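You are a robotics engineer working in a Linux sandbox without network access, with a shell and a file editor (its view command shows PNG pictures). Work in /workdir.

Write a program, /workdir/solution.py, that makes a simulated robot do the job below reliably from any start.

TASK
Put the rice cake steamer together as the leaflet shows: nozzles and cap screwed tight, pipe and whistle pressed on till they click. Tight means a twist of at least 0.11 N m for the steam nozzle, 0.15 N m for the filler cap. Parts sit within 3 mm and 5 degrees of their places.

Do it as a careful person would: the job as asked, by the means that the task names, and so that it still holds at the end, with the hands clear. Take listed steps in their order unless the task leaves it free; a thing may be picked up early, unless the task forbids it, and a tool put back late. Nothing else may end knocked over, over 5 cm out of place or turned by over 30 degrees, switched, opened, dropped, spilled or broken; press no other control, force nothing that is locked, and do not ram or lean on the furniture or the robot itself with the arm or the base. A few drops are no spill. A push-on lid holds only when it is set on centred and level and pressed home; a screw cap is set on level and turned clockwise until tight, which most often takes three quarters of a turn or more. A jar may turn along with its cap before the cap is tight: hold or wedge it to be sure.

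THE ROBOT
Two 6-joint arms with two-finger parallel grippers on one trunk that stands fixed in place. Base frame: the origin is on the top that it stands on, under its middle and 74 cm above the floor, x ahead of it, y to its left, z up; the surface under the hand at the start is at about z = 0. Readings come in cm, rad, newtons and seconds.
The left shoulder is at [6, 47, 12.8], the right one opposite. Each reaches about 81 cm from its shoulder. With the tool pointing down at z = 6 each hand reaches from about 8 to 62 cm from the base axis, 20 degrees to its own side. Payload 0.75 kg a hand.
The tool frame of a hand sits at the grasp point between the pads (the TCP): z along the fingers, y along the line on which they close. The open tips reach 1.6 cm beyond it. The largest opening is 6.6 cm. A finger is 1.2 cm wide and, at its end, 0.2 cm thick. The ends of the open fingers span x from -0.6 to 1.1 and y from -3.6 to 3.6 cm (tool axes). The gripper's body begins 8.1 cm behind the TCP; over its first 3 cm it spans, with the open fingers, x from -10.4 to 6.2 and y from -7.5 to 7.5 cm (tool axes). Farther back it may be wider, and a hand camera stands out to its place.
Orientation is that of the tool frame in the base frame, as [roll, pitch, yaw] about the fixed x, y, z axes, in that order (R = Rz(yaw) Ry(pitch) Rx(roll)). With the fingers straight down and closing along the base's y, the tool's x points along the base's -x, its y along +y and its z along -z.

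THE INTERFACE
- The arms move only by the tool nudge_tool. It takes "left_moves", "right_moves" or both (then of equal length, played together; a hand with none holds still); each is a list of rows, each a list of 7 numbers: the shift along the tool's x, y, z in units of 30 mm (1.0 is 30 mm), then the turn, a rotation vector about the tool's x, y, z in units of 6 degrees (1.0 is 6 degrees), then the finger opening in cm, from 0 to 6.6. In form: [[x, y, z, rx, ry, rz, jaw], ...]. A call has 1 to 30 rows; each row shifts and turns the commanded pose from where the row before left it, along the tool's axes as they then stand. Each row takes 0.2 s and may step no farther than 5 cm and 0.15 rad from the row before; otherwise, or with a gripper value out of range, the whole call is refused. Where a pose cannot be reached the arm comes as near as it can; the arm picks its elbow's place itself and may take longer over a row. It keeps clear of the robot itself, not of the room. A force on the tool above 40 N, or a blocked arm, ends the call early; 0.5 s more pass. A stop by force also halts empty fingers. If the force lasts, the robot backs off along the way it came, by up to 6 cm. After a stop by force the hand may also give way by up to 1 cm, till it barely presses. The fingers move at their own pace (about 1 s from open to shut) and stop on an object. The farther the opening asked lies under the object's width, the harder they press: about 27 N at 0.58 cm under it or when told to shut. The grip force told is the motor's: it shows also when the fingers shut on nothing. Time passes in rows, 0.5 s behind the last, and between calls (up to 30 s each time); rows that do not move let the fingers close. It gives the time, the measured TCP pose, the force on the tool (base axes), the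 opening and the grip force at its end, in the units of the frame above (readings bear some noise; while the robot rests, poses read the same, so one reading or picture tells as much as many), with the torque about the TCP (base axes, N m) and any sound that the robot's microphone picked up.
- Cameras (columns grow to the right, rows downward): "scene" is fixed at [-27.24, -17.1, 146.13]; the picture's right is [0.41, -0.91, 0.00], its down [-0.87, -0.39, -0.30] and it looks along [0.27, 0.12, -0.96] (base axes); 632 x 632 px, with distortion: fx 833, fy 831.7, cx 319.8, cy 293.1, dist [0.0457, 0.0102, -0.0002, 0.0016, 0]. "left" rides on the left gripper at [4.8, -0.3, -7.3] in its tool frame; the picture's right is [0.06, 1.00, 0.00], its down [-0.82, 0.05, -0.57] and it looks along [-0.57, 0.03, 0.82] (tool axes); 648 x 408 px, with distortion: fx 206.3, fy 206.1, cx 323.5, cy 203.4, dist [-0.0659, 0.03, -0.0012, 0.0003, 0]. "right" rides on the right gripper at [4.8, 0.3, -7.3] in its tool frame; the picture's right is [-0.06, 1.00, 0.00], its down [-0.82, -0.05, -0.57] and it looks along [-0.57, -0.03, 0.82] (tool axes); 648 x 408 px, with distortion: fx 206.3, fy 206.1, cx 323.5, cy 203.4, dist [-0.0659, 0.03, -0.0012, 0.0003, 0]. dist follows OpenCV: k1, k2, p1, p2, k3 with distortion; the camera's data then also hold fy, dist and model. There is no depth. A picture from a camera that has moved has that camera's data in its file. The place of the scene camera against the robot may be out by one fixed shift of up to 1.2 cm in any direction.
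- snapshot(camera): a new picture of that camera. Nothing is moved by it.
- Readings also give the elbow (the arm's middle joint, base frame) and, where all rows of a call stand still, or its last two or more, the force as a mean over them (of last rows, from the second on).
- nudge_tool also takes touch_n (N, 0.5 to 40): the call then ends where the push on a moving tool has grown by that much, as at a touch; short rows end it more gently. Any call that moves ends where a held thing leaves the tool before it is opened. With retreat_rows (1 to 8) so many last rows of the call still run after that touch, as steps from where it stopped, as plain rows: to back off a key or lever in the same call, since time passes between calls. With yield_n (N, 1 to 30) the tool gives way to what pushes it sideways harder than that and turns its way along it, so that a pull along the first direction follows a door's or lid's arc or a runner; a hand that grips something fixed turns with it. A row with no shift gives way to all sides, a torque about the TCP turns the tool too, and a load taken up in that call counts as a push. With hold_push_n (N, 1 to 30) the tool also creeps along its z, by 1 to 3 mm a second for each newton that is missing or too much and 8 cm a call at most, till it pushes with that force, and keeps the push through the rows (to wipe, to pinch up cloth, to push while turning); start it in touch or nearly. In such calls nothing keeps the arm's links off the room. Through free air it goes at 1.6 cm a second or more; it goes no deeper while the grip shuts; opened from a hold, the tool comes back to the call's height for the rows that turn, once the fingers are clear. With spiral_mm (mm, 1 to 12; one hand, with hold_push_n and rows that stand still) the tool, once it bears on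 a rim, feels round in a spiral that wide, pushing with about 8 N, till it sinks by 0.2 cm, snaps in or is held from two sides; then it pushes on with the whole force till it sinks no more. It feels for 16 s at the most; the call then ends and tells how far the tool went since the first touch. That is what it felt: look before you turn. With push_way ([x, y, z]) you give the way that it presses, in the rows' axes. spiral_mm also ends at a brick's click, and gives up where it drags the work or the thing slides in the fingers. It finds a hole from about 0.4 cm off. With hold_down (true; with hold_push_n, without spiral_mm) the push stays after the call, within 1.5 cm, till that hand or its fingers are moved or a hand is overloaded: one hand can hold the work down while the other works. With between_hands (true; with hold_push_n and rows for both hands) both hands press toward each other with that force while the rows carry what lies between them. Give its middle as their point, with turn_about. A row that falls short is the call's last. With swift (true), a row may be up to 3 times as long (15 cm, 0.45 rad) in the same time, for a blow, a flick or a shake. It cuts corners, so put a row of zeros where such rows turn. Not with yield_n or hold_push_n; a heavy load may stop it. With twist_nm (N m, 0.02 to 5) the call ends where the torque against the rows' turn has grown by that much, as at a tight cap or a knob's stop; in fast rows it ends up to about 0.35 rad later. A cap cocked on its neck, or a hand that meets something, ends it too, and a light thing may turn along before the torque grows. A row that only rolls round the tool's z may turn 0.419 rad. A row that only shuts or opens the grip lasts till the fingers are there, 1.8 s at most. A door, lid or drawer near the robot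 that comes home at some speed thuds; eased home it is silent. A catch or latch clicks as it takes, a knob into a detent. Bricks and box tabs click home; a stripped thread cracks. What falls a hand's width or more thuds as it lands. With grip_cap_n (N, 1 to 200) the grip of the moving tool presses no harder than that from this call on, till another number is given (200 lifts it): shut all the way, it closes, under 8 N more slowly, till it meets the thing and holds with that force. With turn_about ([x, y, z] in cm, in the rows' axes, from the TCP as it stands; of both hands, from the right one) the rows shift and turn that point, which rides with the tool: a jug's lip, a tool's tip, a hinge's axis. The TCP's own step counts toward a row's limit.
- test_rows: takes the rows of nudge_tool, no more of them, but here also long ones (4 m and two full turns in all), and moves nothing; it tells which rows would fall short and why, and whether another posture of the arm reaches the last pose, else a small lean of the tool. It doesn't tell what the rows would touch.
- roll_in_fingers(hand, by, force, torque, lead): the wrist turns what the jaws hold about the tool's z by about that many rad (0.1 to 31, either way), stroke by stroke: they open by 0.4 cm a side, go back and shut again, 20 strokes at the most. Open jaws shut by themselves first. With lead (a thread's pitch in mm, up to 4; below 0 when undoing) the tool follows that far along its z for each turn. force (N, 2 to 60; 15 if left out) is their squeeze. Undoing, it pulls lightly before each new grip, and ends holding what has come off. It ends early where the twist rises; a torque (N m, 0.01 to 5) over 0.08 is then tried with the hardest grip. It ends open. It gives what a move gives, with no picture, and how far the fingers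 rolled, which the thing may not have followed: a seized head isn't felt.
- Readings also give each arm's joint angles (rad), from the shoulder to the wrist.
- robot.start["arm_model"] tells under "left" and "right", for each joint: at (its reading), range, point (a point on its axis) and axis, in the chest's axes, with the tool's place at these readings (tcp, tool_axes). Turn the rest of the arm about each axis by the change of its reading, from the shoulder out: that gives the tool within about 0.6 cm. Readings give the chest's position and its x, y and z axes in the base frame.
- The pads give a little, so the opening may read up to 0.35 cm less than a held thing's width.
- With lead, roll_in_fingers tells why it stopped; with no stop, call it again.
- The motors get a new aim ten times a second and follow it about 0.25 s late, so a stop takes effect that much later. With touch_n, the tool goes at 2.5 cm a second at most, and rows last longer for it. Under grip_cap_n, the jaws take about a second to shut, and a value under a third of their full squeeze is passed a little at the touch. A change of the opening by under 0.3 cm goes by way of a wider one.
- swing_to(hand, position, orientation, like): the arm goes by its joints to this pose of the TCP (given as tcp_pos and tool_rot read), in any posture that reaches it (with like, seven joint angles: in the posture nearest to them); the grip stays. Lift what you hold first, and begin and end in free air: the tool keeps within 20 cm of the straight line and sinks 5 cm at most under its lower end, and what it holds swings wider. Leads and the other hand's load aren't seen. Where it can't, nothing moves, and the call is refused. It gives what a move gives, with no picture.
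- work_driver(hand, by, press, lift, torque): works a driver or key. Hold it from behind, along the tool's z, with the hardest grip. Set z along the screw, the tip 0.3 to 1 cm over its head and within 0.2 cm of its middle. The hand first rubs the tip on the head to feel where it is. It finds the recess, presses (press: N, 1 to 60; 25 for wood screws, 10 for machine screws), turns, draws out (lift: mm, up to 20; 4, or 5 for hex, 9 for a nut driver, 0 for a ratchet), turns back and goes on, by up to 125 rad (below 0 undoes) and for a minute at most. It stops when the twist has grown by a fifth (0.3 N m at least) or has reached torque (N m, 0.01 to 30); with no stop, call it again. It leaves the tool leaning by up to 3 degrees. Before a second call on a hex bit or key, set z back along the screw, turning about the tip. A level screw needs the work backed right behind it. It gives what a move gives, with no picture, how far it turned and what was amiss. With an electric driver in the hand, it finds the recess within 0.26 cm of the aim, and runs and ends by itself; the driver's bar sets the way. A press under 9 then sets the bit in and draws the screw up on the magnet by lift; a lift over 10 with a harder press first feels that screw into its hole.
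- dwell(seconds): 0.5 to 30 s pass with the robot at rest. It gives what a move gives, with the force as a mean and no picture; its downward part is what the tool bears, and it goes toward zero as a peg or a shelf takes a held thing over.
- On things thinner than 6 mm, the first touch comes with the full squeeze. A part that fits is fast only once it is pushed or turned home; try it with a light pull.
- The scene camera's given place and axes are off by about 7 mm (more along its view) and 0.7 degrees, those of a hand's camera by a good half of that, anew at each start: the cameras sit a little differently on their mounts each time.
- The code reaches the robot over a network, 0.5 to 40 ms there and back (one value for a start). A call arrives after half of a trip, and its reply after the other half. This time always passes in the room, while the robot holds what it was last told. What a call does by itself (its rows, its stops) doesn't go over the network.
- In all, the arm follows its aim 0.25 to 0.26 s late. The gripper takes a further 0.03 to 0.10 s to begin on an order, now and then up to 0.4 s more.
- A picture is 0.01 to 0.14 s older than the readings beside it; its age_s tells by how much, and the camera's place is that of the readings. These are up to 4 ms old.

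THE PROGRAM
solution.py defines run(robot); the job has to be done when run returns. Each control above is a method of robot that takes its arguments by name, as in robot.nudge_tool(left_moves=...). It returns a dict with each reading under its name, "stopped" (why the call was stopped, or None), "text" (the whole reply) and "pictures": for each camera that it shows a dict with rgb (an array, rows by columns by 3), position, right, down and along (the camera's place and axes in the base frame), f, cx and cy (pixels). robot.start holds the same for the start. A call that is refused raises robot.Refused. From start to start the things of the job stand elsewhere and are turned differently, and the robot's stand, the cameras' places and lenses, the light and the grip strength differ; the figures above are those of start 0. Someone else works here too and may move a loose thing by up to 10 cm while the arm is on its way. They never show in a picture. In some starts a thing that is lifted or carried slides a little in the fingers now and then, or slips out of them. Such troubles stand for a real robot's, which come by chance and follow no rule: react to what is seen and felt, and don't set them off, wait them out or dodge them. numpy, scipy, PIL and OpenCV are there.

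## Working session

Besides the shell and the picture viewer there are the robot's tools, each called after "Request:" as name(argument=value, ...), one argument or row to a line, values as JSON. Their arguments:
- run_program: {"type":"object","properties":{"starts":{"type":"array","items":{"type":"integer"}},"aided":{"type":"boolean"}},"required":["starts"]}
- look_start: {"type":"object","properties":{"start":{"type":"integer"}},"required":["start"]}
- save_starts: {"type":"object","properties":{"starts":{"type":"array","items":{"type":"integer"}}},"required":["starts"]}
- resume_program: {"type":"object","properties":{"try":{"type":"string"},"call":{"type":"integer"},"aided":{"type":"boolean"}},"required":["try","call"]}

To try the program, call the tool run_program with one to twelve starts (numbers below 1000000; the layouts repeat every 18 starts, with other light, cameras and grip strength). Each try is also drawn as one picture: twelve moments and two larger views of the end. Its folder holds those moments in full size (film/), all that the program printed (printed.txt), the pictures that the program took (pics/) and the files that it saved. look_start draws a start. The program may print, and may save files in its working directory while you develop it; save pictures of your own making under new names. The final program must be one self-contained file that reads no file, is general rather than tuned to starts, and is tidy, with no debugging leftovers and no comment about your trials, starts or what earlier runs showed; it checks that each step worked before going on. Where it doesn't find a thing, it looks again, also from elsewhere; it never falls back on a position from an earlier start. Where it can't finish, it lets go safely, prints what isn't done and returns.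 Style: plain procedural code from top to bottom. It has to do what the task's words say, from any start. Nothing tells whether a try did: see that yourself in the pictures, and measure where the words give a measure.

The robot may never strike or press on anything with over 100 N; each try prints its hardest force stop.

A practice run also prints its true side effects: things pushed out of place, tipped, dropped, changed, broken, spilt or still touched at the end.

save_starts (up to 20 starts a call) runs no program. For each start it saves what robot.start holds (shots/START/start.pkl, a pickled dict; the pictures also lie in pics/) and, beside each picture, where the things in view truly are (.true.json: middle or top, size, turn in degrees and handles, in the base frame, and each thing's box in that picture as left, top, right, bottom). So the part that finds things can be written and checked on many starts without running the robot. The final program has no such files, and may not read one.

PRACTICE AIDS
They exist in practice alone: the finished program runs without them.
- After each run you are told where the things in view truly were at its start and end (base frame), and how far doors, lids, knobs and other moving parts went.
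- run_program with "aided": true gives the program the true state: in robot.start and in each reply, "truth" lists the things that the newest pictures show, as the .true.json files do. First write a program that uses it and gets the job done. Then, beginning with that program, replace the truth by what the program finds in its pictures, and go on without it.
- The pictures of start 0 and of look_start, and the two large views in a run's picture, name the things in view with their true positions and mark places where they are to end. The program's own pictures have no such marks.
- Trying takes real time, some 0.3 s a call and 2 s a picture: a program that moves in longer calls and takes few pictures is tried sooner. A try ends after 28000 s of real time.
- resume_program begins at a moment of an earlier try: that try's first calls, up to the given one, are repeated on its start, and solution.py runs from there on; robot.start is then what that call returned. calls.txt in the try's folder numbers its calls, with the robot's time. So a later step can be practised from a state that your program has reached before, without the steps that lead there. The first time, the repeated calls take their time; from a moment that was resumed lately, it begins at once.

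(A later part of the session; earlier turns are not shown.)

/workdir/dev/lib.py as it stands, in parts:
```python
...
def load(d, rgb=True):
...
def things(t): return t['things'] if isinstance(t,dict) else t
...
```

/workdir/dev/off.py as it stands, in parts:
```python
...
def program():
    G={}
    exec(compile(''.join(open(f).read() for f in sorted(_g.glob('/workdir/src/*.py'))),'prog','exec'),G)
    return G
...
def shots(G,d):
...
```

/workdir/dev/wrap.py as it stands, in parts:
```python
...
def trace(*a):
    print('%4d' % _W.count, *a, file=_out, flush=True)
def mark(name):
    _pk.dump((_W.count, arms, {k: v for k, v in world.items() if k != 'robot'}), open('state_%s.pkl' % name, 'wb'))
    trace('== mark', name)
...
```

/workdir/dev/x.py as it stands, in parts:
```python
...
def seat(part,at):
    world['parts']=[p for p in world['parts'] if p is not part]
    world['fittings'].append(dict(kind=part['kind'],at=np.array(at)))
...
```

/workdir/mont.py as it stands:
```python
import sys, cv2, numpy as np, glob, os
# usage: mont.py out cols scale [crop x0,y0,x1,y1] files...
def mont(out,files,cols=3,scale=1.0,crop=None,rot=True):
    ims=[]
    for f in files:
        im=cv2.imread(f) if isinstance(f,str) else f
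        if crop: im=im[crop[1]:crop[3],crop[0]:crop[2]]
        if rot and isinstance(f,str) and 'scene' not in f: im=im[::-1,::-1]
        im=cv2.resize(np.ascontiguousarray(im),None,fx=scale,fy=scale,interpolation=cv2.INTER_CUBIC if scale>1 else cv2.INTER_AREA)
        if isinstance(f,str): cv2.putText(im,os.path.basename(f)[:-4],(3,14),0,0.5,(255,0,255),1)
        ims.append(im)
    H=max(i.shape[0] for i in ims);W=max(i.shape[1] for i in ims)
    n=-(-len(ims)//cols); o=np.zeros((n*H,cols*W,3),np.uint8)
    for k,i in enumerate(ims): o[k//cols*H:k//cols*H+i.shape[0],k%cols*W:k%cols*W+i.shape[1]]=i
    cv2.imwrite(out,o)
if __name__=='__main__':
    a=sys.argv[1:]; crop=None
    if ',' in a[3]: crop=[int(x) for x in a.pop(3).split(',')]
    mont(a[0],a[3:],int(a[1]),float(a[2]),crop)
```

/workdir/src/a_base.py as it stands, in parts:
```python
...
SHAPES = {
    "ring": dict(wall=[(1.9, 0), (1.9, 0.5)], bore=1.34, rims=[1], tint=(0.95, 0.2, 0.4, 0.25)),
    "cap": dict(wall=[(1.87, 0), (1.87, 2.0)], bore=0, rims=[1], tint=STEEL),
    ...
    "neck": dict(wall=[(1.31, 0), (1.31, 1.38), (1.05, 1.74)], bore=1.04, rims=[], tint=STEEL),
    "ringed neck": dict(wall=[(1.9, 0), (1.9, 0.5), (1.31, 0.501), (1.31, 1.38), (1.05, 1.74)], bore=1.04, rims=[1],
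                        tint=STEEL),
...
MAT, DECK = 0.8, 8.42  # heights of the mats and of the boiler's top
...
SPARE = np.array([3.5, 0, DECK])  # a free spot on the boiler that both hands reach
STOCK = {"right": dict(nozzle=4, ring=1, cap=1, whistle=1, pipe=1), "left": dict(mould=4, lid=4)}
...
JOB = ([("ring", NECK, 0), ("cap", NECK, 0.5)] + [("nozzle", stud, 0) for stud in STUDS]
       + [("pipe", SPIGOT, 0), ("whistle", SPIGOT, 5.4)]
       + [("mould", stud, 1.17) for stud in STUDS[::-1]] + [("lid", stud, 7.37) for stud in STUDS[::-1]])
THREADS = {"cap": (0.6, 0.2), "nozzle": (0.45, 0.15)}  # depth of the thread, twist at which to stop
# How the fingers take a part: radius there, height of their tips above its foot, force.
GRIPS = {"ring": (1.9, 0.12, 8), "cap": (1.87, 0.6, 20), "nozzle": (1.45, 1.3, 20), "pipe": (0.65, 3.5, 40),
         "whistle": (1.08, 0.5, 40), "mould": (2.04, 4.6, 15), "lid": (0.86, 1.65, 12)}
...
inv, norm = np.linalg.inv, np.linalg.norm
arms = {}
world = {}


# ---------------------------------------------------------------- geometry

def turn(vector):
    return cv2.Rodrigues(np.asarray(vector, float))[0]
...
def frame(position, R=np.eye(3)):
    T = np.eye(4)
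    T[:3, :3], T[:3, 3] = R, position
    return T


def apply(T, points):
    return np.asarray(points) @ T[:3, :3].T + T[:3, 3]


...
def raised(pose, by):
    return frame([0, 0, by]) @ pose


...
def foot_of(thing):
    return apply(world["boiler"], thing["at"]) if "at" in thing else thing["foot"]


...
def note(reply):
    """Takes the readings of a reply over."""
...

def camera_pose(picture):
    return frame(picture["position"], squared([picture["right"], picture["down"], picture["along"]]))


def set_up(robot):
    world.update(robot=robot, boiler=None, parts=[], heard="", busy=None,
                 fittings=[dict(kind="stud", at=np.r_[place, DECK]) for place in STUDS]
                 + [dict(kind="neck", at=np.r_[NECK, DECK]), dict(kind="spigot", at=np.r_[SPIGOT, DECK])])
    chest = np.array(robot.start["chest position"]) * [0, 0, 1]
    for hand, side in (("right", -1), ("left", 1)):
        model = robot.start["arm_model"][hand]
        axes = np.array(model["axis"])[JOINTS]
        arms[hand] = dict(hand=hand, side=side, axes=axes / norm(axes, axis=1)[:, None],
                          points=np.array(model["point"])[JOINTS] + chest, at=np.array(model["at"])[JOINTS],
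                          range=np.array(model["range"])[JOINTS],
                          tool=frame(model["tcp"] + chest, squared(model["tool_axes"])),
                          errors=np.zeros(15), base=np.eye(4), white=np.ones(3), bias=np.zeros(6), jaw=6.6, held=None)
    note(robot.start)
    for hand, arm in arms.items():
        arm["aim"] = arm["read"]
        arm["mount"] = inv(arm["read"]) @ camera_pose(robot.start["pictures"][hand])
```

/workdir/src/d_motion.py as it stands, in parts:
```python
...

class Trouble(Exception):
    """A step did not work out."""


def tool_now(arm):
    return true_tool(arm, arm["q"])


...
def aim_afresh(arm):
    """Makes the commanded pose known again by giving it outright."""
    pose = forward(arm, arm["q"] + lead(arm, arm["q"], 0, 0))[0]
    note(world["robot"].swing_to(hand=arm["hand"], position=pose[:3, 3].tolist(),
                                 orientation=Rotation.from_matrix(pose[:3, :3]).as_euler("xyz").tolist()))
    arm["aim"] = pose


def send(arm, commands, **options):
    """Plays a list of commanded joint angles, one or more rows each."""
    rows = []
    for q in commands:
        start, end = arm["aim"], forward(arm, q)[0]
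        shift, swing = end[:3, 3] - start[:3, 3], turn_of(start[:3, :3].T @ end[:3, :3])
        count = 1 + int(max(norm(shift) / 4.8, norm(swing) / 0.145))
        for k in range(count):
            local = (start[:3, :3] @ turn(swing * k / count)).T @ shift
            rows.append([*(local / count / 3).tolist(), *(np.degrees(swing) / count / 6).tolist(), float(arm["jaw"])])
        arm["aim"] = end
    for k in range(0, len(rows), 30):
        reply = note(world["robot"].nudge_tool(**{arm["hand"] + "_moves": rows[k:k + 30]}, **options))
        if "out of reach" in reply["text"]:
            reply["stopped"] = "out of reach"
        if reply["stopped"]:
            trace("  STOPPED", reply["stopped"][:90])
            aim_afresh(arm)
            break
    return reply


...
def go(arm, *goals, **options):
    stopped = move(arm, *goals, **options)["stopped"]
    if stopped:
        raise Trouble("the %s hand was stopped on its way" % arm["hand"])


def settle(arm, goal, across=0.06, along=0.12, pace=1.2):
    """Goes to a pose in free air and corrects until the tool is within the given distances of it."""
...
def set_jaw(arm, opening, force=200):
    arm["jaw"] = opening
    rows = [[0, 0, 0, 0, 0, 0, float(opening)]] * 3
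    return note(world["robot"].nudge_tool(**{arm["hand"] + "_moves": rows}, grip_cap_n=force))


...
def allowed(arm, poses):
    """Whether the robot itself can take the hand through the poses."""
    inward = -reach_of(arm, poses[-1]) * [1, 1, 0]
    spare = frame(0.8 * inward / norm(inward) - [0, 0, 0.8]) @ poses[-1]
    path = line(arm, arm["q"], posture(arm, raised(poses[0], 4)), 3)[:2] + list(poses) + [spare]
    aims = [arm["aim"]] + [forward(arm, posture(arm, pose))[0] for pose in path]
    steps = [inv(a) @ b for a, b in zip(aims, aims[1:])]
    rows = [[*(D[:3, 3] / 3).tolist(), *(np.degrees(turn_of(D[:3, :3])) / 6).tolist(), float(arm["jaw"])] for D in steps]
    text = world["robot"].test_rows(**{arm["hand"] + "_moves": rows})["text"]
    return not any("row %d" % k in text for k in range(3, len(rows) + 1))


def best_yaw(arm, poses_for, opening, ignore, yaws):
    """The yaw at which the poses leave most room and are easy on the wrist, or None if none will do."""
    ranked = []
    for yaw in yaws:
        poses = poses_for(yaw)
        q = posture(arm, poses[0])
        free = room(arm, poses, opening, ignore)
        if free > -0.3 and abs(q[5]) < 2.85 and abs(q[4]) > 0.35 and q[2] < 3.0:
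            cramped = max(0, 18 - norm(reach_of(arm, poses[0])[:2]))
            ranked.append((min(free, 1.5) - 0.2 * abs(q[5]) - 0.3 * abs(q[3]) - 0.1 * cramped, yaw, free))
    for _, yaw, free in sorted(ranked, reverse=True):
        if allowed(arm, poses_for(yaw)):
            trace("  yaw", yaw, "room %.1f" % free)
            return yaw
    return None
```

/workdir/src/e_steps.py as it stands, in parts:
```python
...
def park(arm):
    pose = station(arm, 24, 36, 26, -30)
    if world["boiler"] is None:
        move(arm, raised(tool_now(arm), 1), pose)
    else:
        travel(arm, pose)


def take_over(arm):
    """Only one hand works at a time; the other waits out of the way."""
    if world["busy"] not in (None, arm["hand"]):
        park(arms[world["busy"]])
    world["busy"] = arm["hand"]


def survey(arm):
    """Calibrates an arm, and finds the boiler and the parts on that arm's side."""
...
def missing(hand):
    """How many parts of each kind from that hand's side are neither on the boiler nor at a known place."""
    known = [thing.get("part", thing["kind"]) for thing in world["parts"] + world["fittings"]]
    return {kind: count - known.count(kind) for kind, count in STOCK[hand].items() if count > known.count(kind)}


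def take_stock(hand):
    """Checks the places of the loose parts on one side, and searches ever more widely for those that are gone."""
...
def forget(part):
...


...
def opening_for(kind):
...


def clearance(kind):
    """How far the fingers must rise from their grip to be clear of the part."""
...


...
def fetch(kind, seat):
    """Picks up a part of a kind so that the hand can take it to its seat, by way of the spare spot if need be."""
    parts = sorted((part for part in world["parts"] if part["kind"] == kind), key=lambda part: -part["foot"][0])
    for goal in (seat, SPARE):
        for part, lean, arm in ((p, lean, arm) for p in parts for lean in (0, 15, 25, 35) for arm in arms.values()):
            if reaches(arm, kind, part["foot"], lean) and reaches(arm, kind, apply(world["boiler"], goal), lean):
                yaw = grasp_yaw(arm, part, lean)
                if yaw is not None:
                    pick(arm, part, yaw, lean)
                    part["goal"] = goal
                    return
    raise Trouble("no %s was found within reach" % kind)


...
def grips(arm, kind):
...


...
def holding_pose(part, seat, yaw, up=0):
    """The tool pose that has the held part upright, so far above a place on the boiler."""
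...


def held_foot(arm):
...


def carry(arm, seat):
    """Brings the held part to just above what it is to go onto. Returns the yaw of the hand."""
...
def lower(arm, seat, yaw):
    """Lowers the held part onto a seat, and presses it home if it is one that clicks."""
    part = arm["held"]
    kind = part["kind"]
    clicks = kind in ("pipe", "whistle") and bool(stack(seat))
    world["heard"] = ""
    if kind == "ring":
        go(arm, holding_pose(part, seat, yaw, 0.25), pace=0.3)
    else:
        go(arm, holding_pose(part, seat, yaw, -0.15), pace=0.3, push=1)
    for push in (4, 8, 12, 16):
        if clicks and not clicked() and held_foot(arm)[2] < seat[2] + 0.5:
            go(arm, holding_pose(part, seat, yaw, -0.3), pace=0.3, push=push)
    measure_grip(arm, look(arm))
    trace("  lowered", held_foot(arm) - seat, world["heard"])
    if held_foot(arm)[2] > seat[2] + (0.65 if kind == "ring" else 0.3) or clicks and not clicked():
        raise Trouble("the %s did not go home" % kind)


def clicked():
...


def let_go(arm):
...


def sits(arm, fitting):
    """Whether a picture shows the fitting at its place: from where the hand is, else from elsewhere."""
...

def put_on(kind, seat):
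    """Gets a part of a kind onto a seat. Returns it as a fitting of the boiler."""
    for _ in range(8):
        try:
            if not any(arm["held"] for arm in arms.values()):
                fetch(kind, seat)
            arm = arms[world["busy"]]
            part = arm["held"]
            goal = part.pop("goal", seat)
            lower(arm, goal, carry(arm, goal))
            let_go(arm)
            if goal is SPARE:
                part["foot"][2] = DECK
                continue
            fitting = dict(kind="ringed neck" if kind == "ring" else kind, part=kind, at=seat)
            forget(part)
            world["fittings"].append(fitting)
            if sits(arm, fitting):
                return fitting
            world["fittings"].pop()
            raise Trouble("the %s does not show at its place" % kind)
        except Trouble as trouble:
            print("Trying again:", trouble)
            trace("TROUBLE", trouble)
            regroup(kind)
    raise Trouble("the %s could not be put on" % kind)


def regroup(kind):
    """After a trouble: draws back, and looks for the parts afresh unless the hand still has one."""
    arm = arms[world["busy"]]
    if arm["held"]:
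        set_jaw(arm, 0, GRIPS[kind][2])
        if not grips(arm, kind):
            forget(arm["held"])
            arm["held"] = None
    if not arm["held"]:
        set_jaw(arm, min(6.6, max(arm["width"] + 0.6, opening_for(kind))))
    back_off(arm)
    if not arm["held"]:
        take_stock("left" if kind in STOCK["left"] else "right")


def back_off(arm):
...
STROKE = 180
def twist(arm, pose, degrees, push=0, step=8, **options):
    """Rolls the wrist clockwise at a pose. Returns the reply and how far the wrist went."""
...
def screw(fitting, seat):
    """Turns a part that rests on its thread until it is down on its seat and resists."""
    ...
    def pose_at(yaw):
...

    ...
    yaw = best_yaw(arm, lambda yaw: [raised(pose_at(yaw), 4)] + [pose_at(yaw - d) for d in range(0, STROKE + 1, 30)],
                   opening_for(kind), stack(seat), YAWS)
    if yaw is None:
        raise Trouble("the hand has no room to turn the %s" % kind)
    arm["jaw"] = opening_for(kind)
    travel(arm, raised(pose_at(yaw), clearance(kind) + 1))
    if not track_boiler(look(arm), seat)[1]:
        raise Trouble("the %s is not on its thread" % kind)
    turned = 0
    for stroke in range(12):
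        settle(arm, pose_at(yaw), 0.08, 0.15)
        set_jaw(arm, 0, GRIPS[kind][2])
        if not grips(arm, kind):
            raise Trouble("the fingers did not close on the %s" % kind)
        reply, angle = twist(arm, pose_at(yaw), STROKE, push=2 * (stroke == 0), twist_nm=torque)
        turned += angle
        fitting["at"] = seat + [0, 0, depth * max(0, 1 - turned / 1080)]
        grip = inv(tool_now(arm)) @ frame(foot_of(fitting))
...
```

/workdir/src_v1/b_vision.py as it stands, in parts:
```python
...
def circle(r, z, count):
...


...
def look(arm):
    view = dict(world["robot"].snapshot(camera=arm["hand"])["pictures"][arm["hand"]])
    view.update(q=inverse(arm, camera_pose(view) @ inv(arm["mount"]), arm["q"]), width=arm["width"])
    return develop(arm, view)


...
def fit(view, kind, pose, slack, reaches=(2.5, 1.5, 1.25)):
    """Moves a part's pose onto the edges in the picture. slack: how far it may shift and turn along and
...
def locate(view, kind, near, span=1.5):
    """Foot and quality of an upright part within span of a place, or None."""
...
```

```bash
cd /workdir; cut -c1-170 runs/023_start3/trace.txt | sed -n 5,40p; tail -1 runs/023_start3/trace.txt; python3 - <<'EOF'
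from dev.lib import *
log,sh=load('023_start0',False)
for e in log[192:201]:
    r=e['r']
    if 'clock' in r: print(e['n'],e['call'],r['left_tcp_pos'],r['left_grip_width'],r['left_grip_force'],r['left_contact_force'],[x[-1] for x in e['kw'].get('left_moves',[])[:1]],e['kw'].get('grip_cap_n'))
EOF
ls runs/023_start0/pics/*left.png | tail -3;  python3 mont.py v/m.png 3 1.6 170,20,480,280 $(ls runs/023_start0/pics/*left.png | tail -2) $(ls runs/023_start3/pics/*right.png | sed -n 14,20p)
```

```text
  65 stock: missing {'mould': 1} found [('mould', array([11.8, 35.2,  0.8]), np.float64(0.93))]
  65 == mark s0
  69   yaw -130 room 2.1
  69 pick ring [  5.  -28.4   1.6] right yaw -130 lean 15
  73   seen (array([-0.02,  0.02]), array([0.73, 1.  , 0.96]))
  75   seen (array([-0.03, -0.  ]), array([0.7 , 1.  , 0.93]))
  79   grip [-0.03 -0.09  0.06] [0.4 0.7] q 0.66 w 3.69
  80   yaw 80 room 1.3
  82   grip [ 0.   -0.01  0.04] [ 0.8 -0.3] q 0.59 w 3.69
  82   boiler ['-0.02+0.04j', '*-0.02+0.01j']
  87   grip [-0.   -0.01 -0.01] [-0.2  0.3] q 0.65 w 3.69
  89   grip [-0.21  0.01  0.12] [15.5 -0. ] q 0.52 w 3.63
  89   lowered [0.12 0.28 0.51] 
  92   sits (array([0.06, 0.15]), array([0.34, 1.  , 0.4 ]))
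  95   sits (array([0.03, 0.17]), array([0.5 , 1.  , 0.53]))
  95 == mark s1
  98   yaw 160 room 2.5
  98 pick cap [ 12.4 -28.3   0.8] right yaw 160 lean 25
 100   seen (array([-0.05, -0.  ]), array([0.66, 1.  , 0.97]))
 103   seen (array([-0.01, -0.01]), array([0.62, 1.  , 0.95]))
 107   grip [-0.06 -0.05  0.08] [-0.1  0.1] q 0.68 w 3.68
 108   yaw 80 room 2.6
 110   grip [0.01 0.   0.02] [-0.2 -0. ] q 0.61 w 3.68
 110   boiler ['-0.01+0.01j']
 111   yaw 50 room 2.6
 113   grip [ 0.01 -0.   -0.  ] [-0.2 -0.1] q 0.61 w 3.68
 113   boiler ['0.03-0.01j']
 114   yaw 110 room 2.6
 116   grip [-0.01  0.01  0.02] [ 0.3 -0.4] q 0.54 w 3.68
 116   boiler ['-0.01-0.00j', '-0.04+0.03j']
 117   yaw 20 room 1.8
 119   grip [ 0.03 -0.01 -0.02] [-0.2  0.4] q 0.61 w 3.69
 119   boiler ['0.17-0.07j']
 120   yaw 140 room 1.5
 120   travel [21.1  9.4 15.6] room 0.6 0 0
 122   grip [ 0.01  0.   -0.01] [ 0.2 -0.1] q 0.54 w 3.69
 244 END real 537 cpu 33
192 nudge_tool [12.78, 8.44, 12.15] 2.79 17.8 [-0.7, 0.8, 1.7] [0.0] 20
193 nudge_tool [12.87, 8.07, 12.04] 2.78 17.9 [-1.0, -0.2, 5.3] [0.0] None
195 nudge_tool [13.1, 8.28, 11.8] 4.07 0.1 [1.0, 0.9, 5.7] [4.1] 200
196 nudge_tool [12.77, 8.42, 11.83] 4.06 0.1 [-1.6, 4.9, -1.5] [4.1] None
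197 nudge_tool [12.91, 8.34, 11.61] 4.06 0.1 [1.2, -0.9, 0.4] [4.1] None
198 nudge_tool [12.88, 8.32, 11.64] 4.06 0.1 [-0.1, 1.8, -1.2] [4.1] None
199 nudge_tool [12.82, 8.33, 11.65] 3.79 16.0 [-0.4, 1.7, 0.1] [0.0] 20
200 nudge_tool [12.91, 8.22, 13.75] 1.32 0.1 [0.4, -0.8, 2.6] [0.0] None
runs/023_start0/pics/185_left.png
runs/023_start0/pics/221_left.png
runs/023_start0/pics/227_left.png
```

View /workdir/v/m.png

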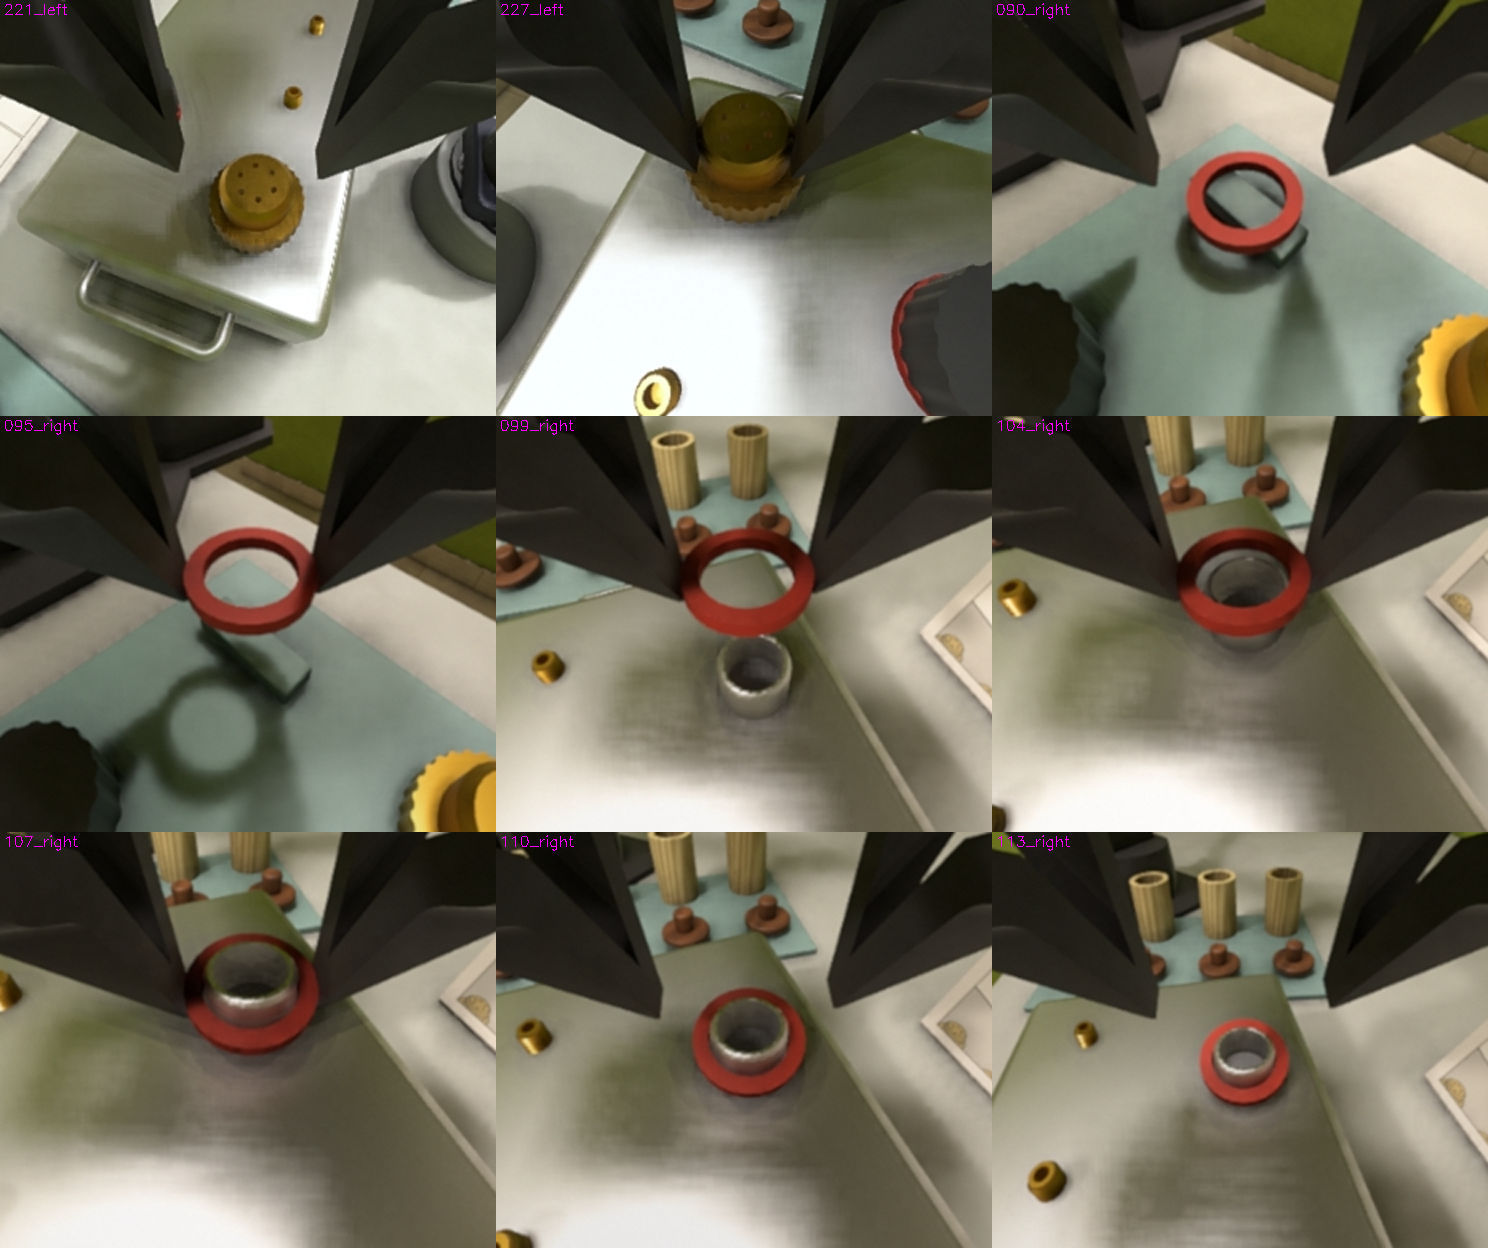

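```bash
cd /workdir; python3 - <<'EOF'
from dev.lib import *
for d,rng in (('023_start3',(82,96)),('023_start0',(65,77))):
  log,sh=load(d,False)
  for e in log[rng[0]:rng[1]]:
    r=e['r']
    if e['call']=='snapshot': print(e['n'],[(t['centre'],t['size'],t['tilt']) for t in things(r['truth']) if 'ring' in t['name']])
    elif 'clock' in r: print('   ',e['n'],r['right_tcp_pos'],r['right_contact_force'],len(e['kw'].get('right_moves',[])))
EOF
python3 mont.py v/m.png 3 4 260,70,390,190 runs/023_start3/pics/{104,107,110}_right.png $(ls runs/023_start0/pics/*right.png | sed -n 17,19p)
```

```text
82 [([20.0, 10.2, 13.8], [3.8, 3.8, 0.5], 0)]
    83 [19.1, 10.17, 13.68] [0.8, 4.2, -0.3] 4
    84 [19.08, 10.2, 12.19] [2.2, 7.4, 2.0] 4
    85 [19.11, 10.11, 12.14] [0.2, 0.3, -1.6] 3
    86 [19.09, 10.16, 12.19] [0.1, 5.1, 0.1] 3
87 [([19.8, 9.4, 10.7], [3.8, 3.8, 0.5], 1)]
    88 [19.19, 10.23, 10.77] [-0.1, -2.2, -1.3] 8
89 [([20.0, 9.5, 9.4], [3.8, 3.8, 0.5], 12)]
    90 [19.21, 10.23, 10.63] [1.5, 9.2, 1.5] 3
    91 [19.16, 10.12, 13.41] [-1.6, -6.2, -4.2] 5
92 [([20.0, 9.5, 9.4], [3.8, 3.8, 0.5], 12)]
    94 [19.15, 8.27, 16.47] [2.0, 8.0, 2.8] 5
95 [([20.0, 9.5, 9.4], [3.8, 3.8, 0.5], 12)]
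65 [([22.0, 6.6, 13.8], [3.8, 3.8, 0.5], 0)]
    66 [21.22, 5.97, 13.57] [1.6, 7.1, 0.9] 4
    67 [21.16, 5.85, 12.27] [-1.7, -6.6, -2.7] 4
    68 [21.18, 6.1, 12.2] [1.9, 5.3, 1.4] 3
    69 [21.21, 5.97, 12.13] [1.8, 5.0, 1.6] 3
    70 [21.29, 5.93, 12.14] [-0.8, -1.4, -1.3] 3
71 [([21.9, 5.6, 10.8], [3.8, 3.8, 0.5], 0)]
    72 [21.24, 6.0, 10.24] [-0.1, 0.4, -1.4] 9
73 [([21.9, 5.7, 8.9], [3.8, 3.8, 0.5], 0)]
    74 [21.21, 6.02, 10.26] [-0.5, 0.1, -1.2] 3
    75 [21.18, 5.91, 12.8] [-0.6, -4.1, -2.3] 5
76 [([21.9, 5.7, 8.7], [3.8, 3.8, 0.5], 0)]
```

View /workdir/v/m.png

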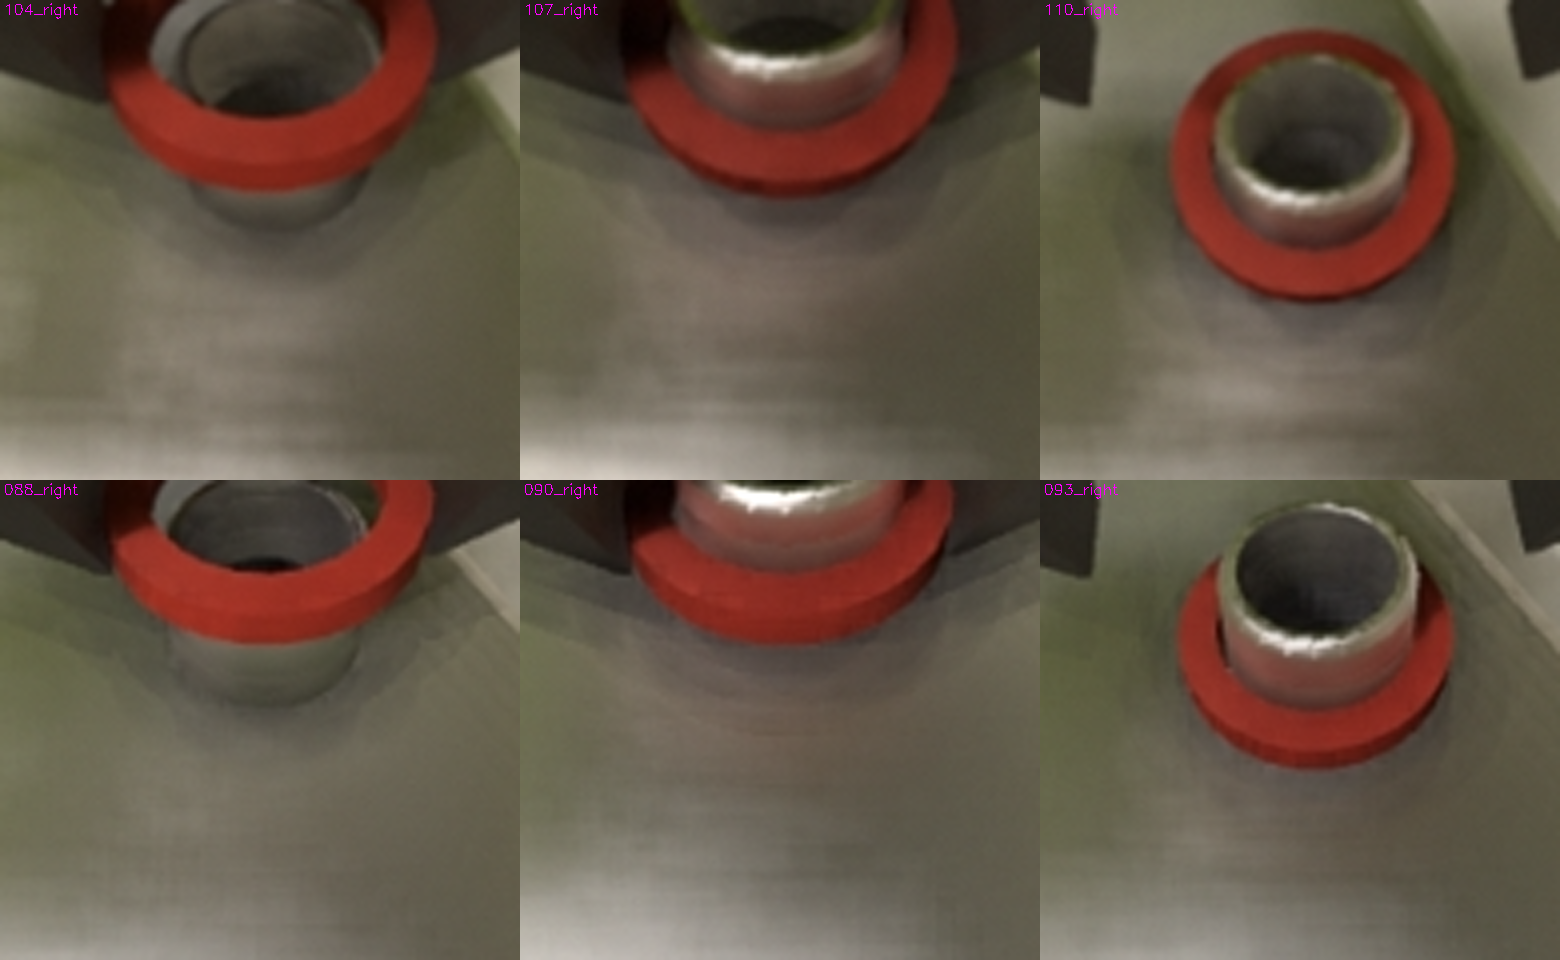

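```bash
cd /workdir; cat >> dev/off.py <<'EOF'
def tile(G,v,kind,pose,size=380,label=''):
    if np.ndim(pose)==1: pose=G['frame'](pose)
    uv=G['contour'](v,kind,pose)[1];c=(uv.min(0)+uv.max(0))/2;h=max(np.ptp(uv,axis=0).max()*.62,10);k=size/(2*h)
    M=np.array([[-k,0,size/2+k*c[0]],[0,-k,size/2+k*c[1]]])
    im=cv2.warpAffine(np.ascontiguousarray(v['rgb'][:,:,::-1]),M,(size,size),flags=cv2.INTER_CUBIC)
    im=(255*(im/255)**.75).astype(np.uint8)
    for p in uv@M[:,:2].T+M[:,2]: cv2.circle(im,(int(p[0]),int(p[1])),1,(0,255,0),-1)
    cv2.putText(im,label,(3,14),0,.5,(255,0,255),1);return im
def sheet(tiles,cols,f='v/a.png'):
    tiles=tiles+[0*tiles[0]]*(-len(tiles)%cols)
    cv2.imwrite(f,np.vstack([np.hstack(tiles[i:i+cols]) for i in range(0,len(tiles),cols)]))
EOF
cat > t31.py <<'EOF'
from dev.off import *
G=program();globals().update({k:v for k,v in G.items() if k[0]!='_'})
T=[]
for d,items in (('023_start3',{82:['neck'],75:['ring'],103:['cap']}),('023_start0',{65:['neck'],76:['ringed neck'],111:['cap'],172:['stud'],188:['nozzle']}),('022_start3',{221:['mould'],248:['lid'],190:['whistle'],200:['pipe']})):
    for n,arm,v in shots(G,d):
        for kind in items.get(n,[]):
            c=[t for t in world['parts']+world['fittings'] if t['kind']==kind and t is not arm['held']]
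            t=min(c,key=lambda t:norm(foot_of(t)-v['tool'][:3,3]))
            h=locate(v,kind,foot_of(t),4 if kind=='whistle' else 1)
            T.append(tile(G,v,kind,h[0],label='%s %.2f'%(kind,h[1])))
sheet(T,4)
EOF
python3 t31.py
```

```text
(no output)
```

View /workdir/v/a.png

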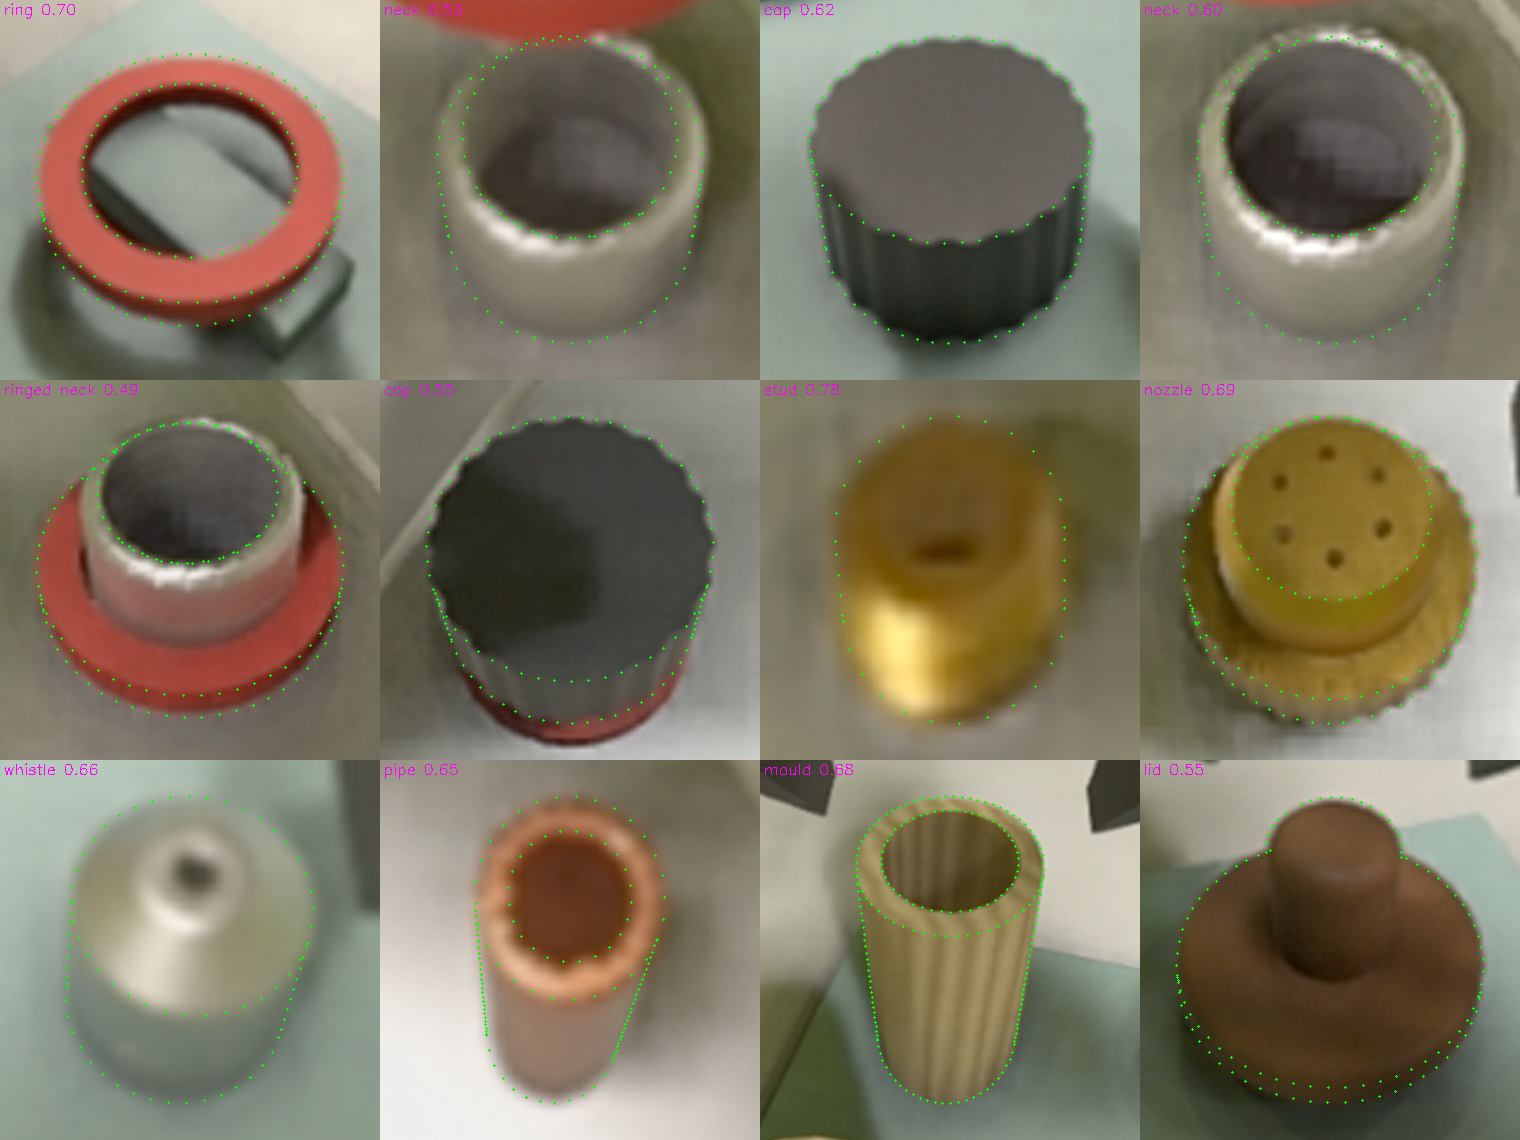

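```bash
cd /workdir; python3 - <<'EOF'
s=open('src/a_base.py').read()
s=s.replace('''THREADS = {"cap": (0.6, 0.2), "nozzle": (0.45, 0.15)}  # depth of the thread, twist at which to stop''','''THREADS = {"cap": (0.6, 0.15), "nozzle": (0.45, 0.11)}  # depth of the thread, twist that counts as tight (N m)''')
s=s.replace('"ring": (1.9, 0.12, 8)','"ring": (1.88, 0.12, 25)').replace('"nozzle": (1.45, 1.3, 20)','"nozzle": (1.95, 0.35, 20)')
s=s.replace('wall=[(1.9, 0), (1.9, 0.5)]','wall=[(1.88, 0), (1.88, 0.5)]').replace('[(1.9, 0), (1.9, 0.5), (1.31','[(1.88, 0), (1.88, 0.5), (1.31')
s=s.replace('''def camera_pose(picture):''','''def call(control, **arguments):
    try:
        return getattr(world["robot"], control)(**arguments)
    except world["robot"].Refused as refusal:
        raise Trouble("the robot refused: %s" % refusal)


def camera_pose(picture):''')
s=s.replace('''world = {}
''','''world = {}


class Trouble(Exception):
    """A step did not work out."""
''')
open('src/a_base.py','w').write(s)
s=open('src/b_vision.py').read()
s=s.replace('world["robot"].snapshot(camera','call("snapshot", camera')
open('src/b_vision.py','w').write(s)
s=open('src/d_motion.py').read()
s=s.replace('''class Trouble(Exception):
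    """A step did not work out."""


''','')
s=s.replace('''    note(world["robot"].swing_to(hand=arm["hand"], position=pose[:3, 3].tolist(),
                                 orientation=Rotation.from_matrix(pose[:3, :3]).as_euler("xyz").tolist()))
    arm["aim"] = pose
''','''    arm["aim"] = arm["read"]
    note(call("swing_to", hand=arm["hand"], position=pose[:3, 3].tolist(),
              orientation=Rotation.from_matrix(pose[:3, :3]).as_euler("xyz").tolist()))
    arm["aim"] = pose
''')
s=s.replace('world["robot"].nudge_tool(','call("nudge_tool", ').replace('world["robot"].test_rows(','call("test_rows", ')
s=s.replace('''            trace("  yaw", yaw, "room %.1f" % free)
''','''            trace("  yaw", yaw, "room %.1f" % free) if free < 1 else 0
''')
open('src/d_motion.py','w').write(s)

s=open('src/e_steps.py').read()
s=s.replace('''    if held_foot(arm)[2] > seat[2] + (0.65 if kind == "ring" else 0.3) or clicks and not clicked():
''','''    tilt = norm((tool_now(arm) @ part["grip"])[:2, 2])
    if held_foot(arm)[2] > seat[2] + (0.42 if kind == "ring" else 0.3) or tilt > 0.11 or clicks and not clicked():
''').replace('holding_pose(part, seat, yaw, 0.25)','holding_pose(part, seat, yaw, 0.2)')
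a=s.index('def put_on');b=s.index('def regroup')
s=s[:a]+'''def put_on(kind, seat):
    """Gets a part of a kind onto a seat, where it becomes a fitting of the boiler."""
    for _ in range(2):
        if not any(arm["held"] for arm in arms.values()):
            fetch(kind, seat)
        arm = arms[world["busy"]]
        part = arm["held"]
        goal = SPARE if part["relayed"] else seat
        lower(arm, goal, carry(arm, goal))
        let_go(arm)
        if goal is seat:
            fitting = dict(kind="ringed neck" if kind == "ring" else kind, part=kind, at=seat, turned=0)
            forget(part)
            world["fittings"].append(fitting)
            if sits(arm, fitting):
                return fitting
            world["fittings"].pop()
            break
        part["foot"][2] = DECK
    raise Trouble("the %s does not show at its place" % kind)


'''+s[b:]
s=s.replace('part["goal"] = goal','part["relayed"] = goal is SPARE')
s=s.replace('''    back_off(arm)
    if not arm["held"]:
        take_stock("left" if kind in STOCK["left"] else "right")
''','''    back_off(arm)
''').replace('''    """After a trouble: draws back, and looks for the parts afresh unless the hand still has one."""
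''','''    """After a trouble: draws back, with the part only if the fingers really have it."""
''').replace('def regroup(kind)','def draw_back(kind)')
s=s.replace('''    back_off(arm)


def back_off(arm):
''','')
a=s.index('    turned = 0\n')
s=s[:a]+'''    for _ in range(12):
        settle(arm, pose_at(yaw), 0.08, 0.15)
        set_jaw(arm, 0, 16)
        if not grips(arm, kind):
            raise Trouble("the fingers did not close on the %s" % kind)
        reply, angle = twist(arm, pose_at(yaw), STROKE, push=2 * (fitting["turned"] == 0), twist_nm=0.15)
        fitting["turned"] += angle
        fitting["at"] = seat + [0, 0, depth * max(0, 1 - fitting["turned"] / 1080)]
        slack = np.array([0.2, 0.2, 0.3, 0.02, 0.02, 0])
        pose, quality, _ = fit(look(arm), kind, frame(foot_of(fitting)), slack, (6, 3, 1.5, 1.25))
        trace("  stroke %.0f" % fitting["turned"], apply(inv(world["boiler"]), pose[:3, 3]) - seat, "q %.2f" % quality, reply[arm["hand"] + "_ft_torque"][2], world["heard"])
        if quality > 0.45:
            world["boiler"] = frame((pose[:3, 3] - foot_of(fitting)) * [0.7, 0.7, 0]) @ world["boiler"]
        tight = reply["stopped"] and (fitting["turned"] > 1000 or pose[2, 3] < seat[2] + 0.1) and nip(arm, torque)
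        set_jaw(arm, opening_for(kind))
        if tight:
            fitting["at"] = seat
            go(arm, raised(tool_now(arm), clearance(kind) + 1), pace=1.2)
            return
    raise Trouble("the %s does not get tight" % kind)


def nip(arm, torque):
    """Turns on slowly, the grip setting a limit to the twist. Returns whether the part resists enough."""
    for force in (16, 24):
        set_jaw(arm, 0, force)
        reply, _ = twist(arm, tool_now(arm), 22, step=2)
        trace("  nip", force, _, reply[arm["hand"] + "_ft_torque"][2], world["heard"])
        if reply[arm["hand"] + "_ft_torque"][2] > torque + 0.09:
            return True
    return False


# ---------------------------------------------------------------- the job

def do_step(kind, seat):
    fitting = None
    for attempt in range(8):
        try:
            if attempt:
                draw_back(kind)
                if fitting is None and not arms[world["busy"]]["held"]:
                    take_stock("left" if kind in STOCK["left"] else "right")
            fitting = fitting or put_on(kind, seat + [0, 0, THREADS.get(kind, [0])[0]])
            if kind in THREADS:
                screw(fitting, seat)
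            return
        except Trouble as trouble:
            print("Trouble:", trouble)
            trace("TROUBLE", trouble)
    raise Trouble("the %s could not be put on" % kind)


def withdraw(kind):
    """Sets down what the hand still holds, and takes the hand away."""
    arm = arms[world["busy"]]
    try:
        draw_back(kind)
        if arm["held"]:
            lower(arm, SPARE, carry(arm, SPARE))
            let_go(arm)
        park(arm)
    except Trouble as trouble:
        print("The hand could not be withdrawn:", trouble)


def run(robot):
    set_up(robot)
    todo = list(JOB)
    try:
        for arm in arms.values():
            aim_afresh(arm)
            park(arm)
        for hand in ("left", "right"):
            take_over(arms[hand])
            survey(arms[hand])
        for hand in ("right", "left"):
            if missing(hand):
                take_stock(hand)
        while todo:
            kind, place, level = todo[0]
            mark("s%d" % (len(JOB) - len(todo)))
            do_step(kind, np.r_[place, DECK + level])
            todo.pop(0)
        park(arms[world["busy"]])
    except Trouble as trouble:
        print("Stopped: %s. Not done: %s." % (trouble, ", ".join(kind for kind, _, _ in todo) or "nothing"))
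        trace("GAVE UP", trouble)
        withdraw((todo or JOB)[0][0])
'''
s=s.replace("SPARE = ","SPARE = ")
open('src/e_steps.py','w').write(s)
EOF
cat > sum.py <<'EOF'
# summary of the last batch: troubles and outliers only
import sys,glob,os,re
runs=sorted(os.listdir('runs'));b=sys.argv[1] if len(sys.argv)>1 else runs[-1][:3]
for d in [r for r in runs if r.startswith(b)]:
    L=open(f'runs/{d}/trace.txt').read().split('\n');step='-';out=[]
    for l in L:
        m=re.search(r'mark (\w+)',l)
        if m: step=m.group(1)
        if re.search('TROUBLE|GAVE|CRASH|END|stock|found again|unsettled|Error',l) or 'STOPPED' in l and 'torque grew' not in l: out.append(step+' '+l.strip()[:130])
    print(d,'|',' '.join(l.split()[-1] if l.split()[-1][0].isdigit() else l.split()[-2] for l in L if ' nip ' in l));print('\n'.join('    '+o for o in out[:int(sys.argv[2]) if len(sys.argv)>2 else 10]))
EOF
python3 build.py -
```

```text
(no output)
```

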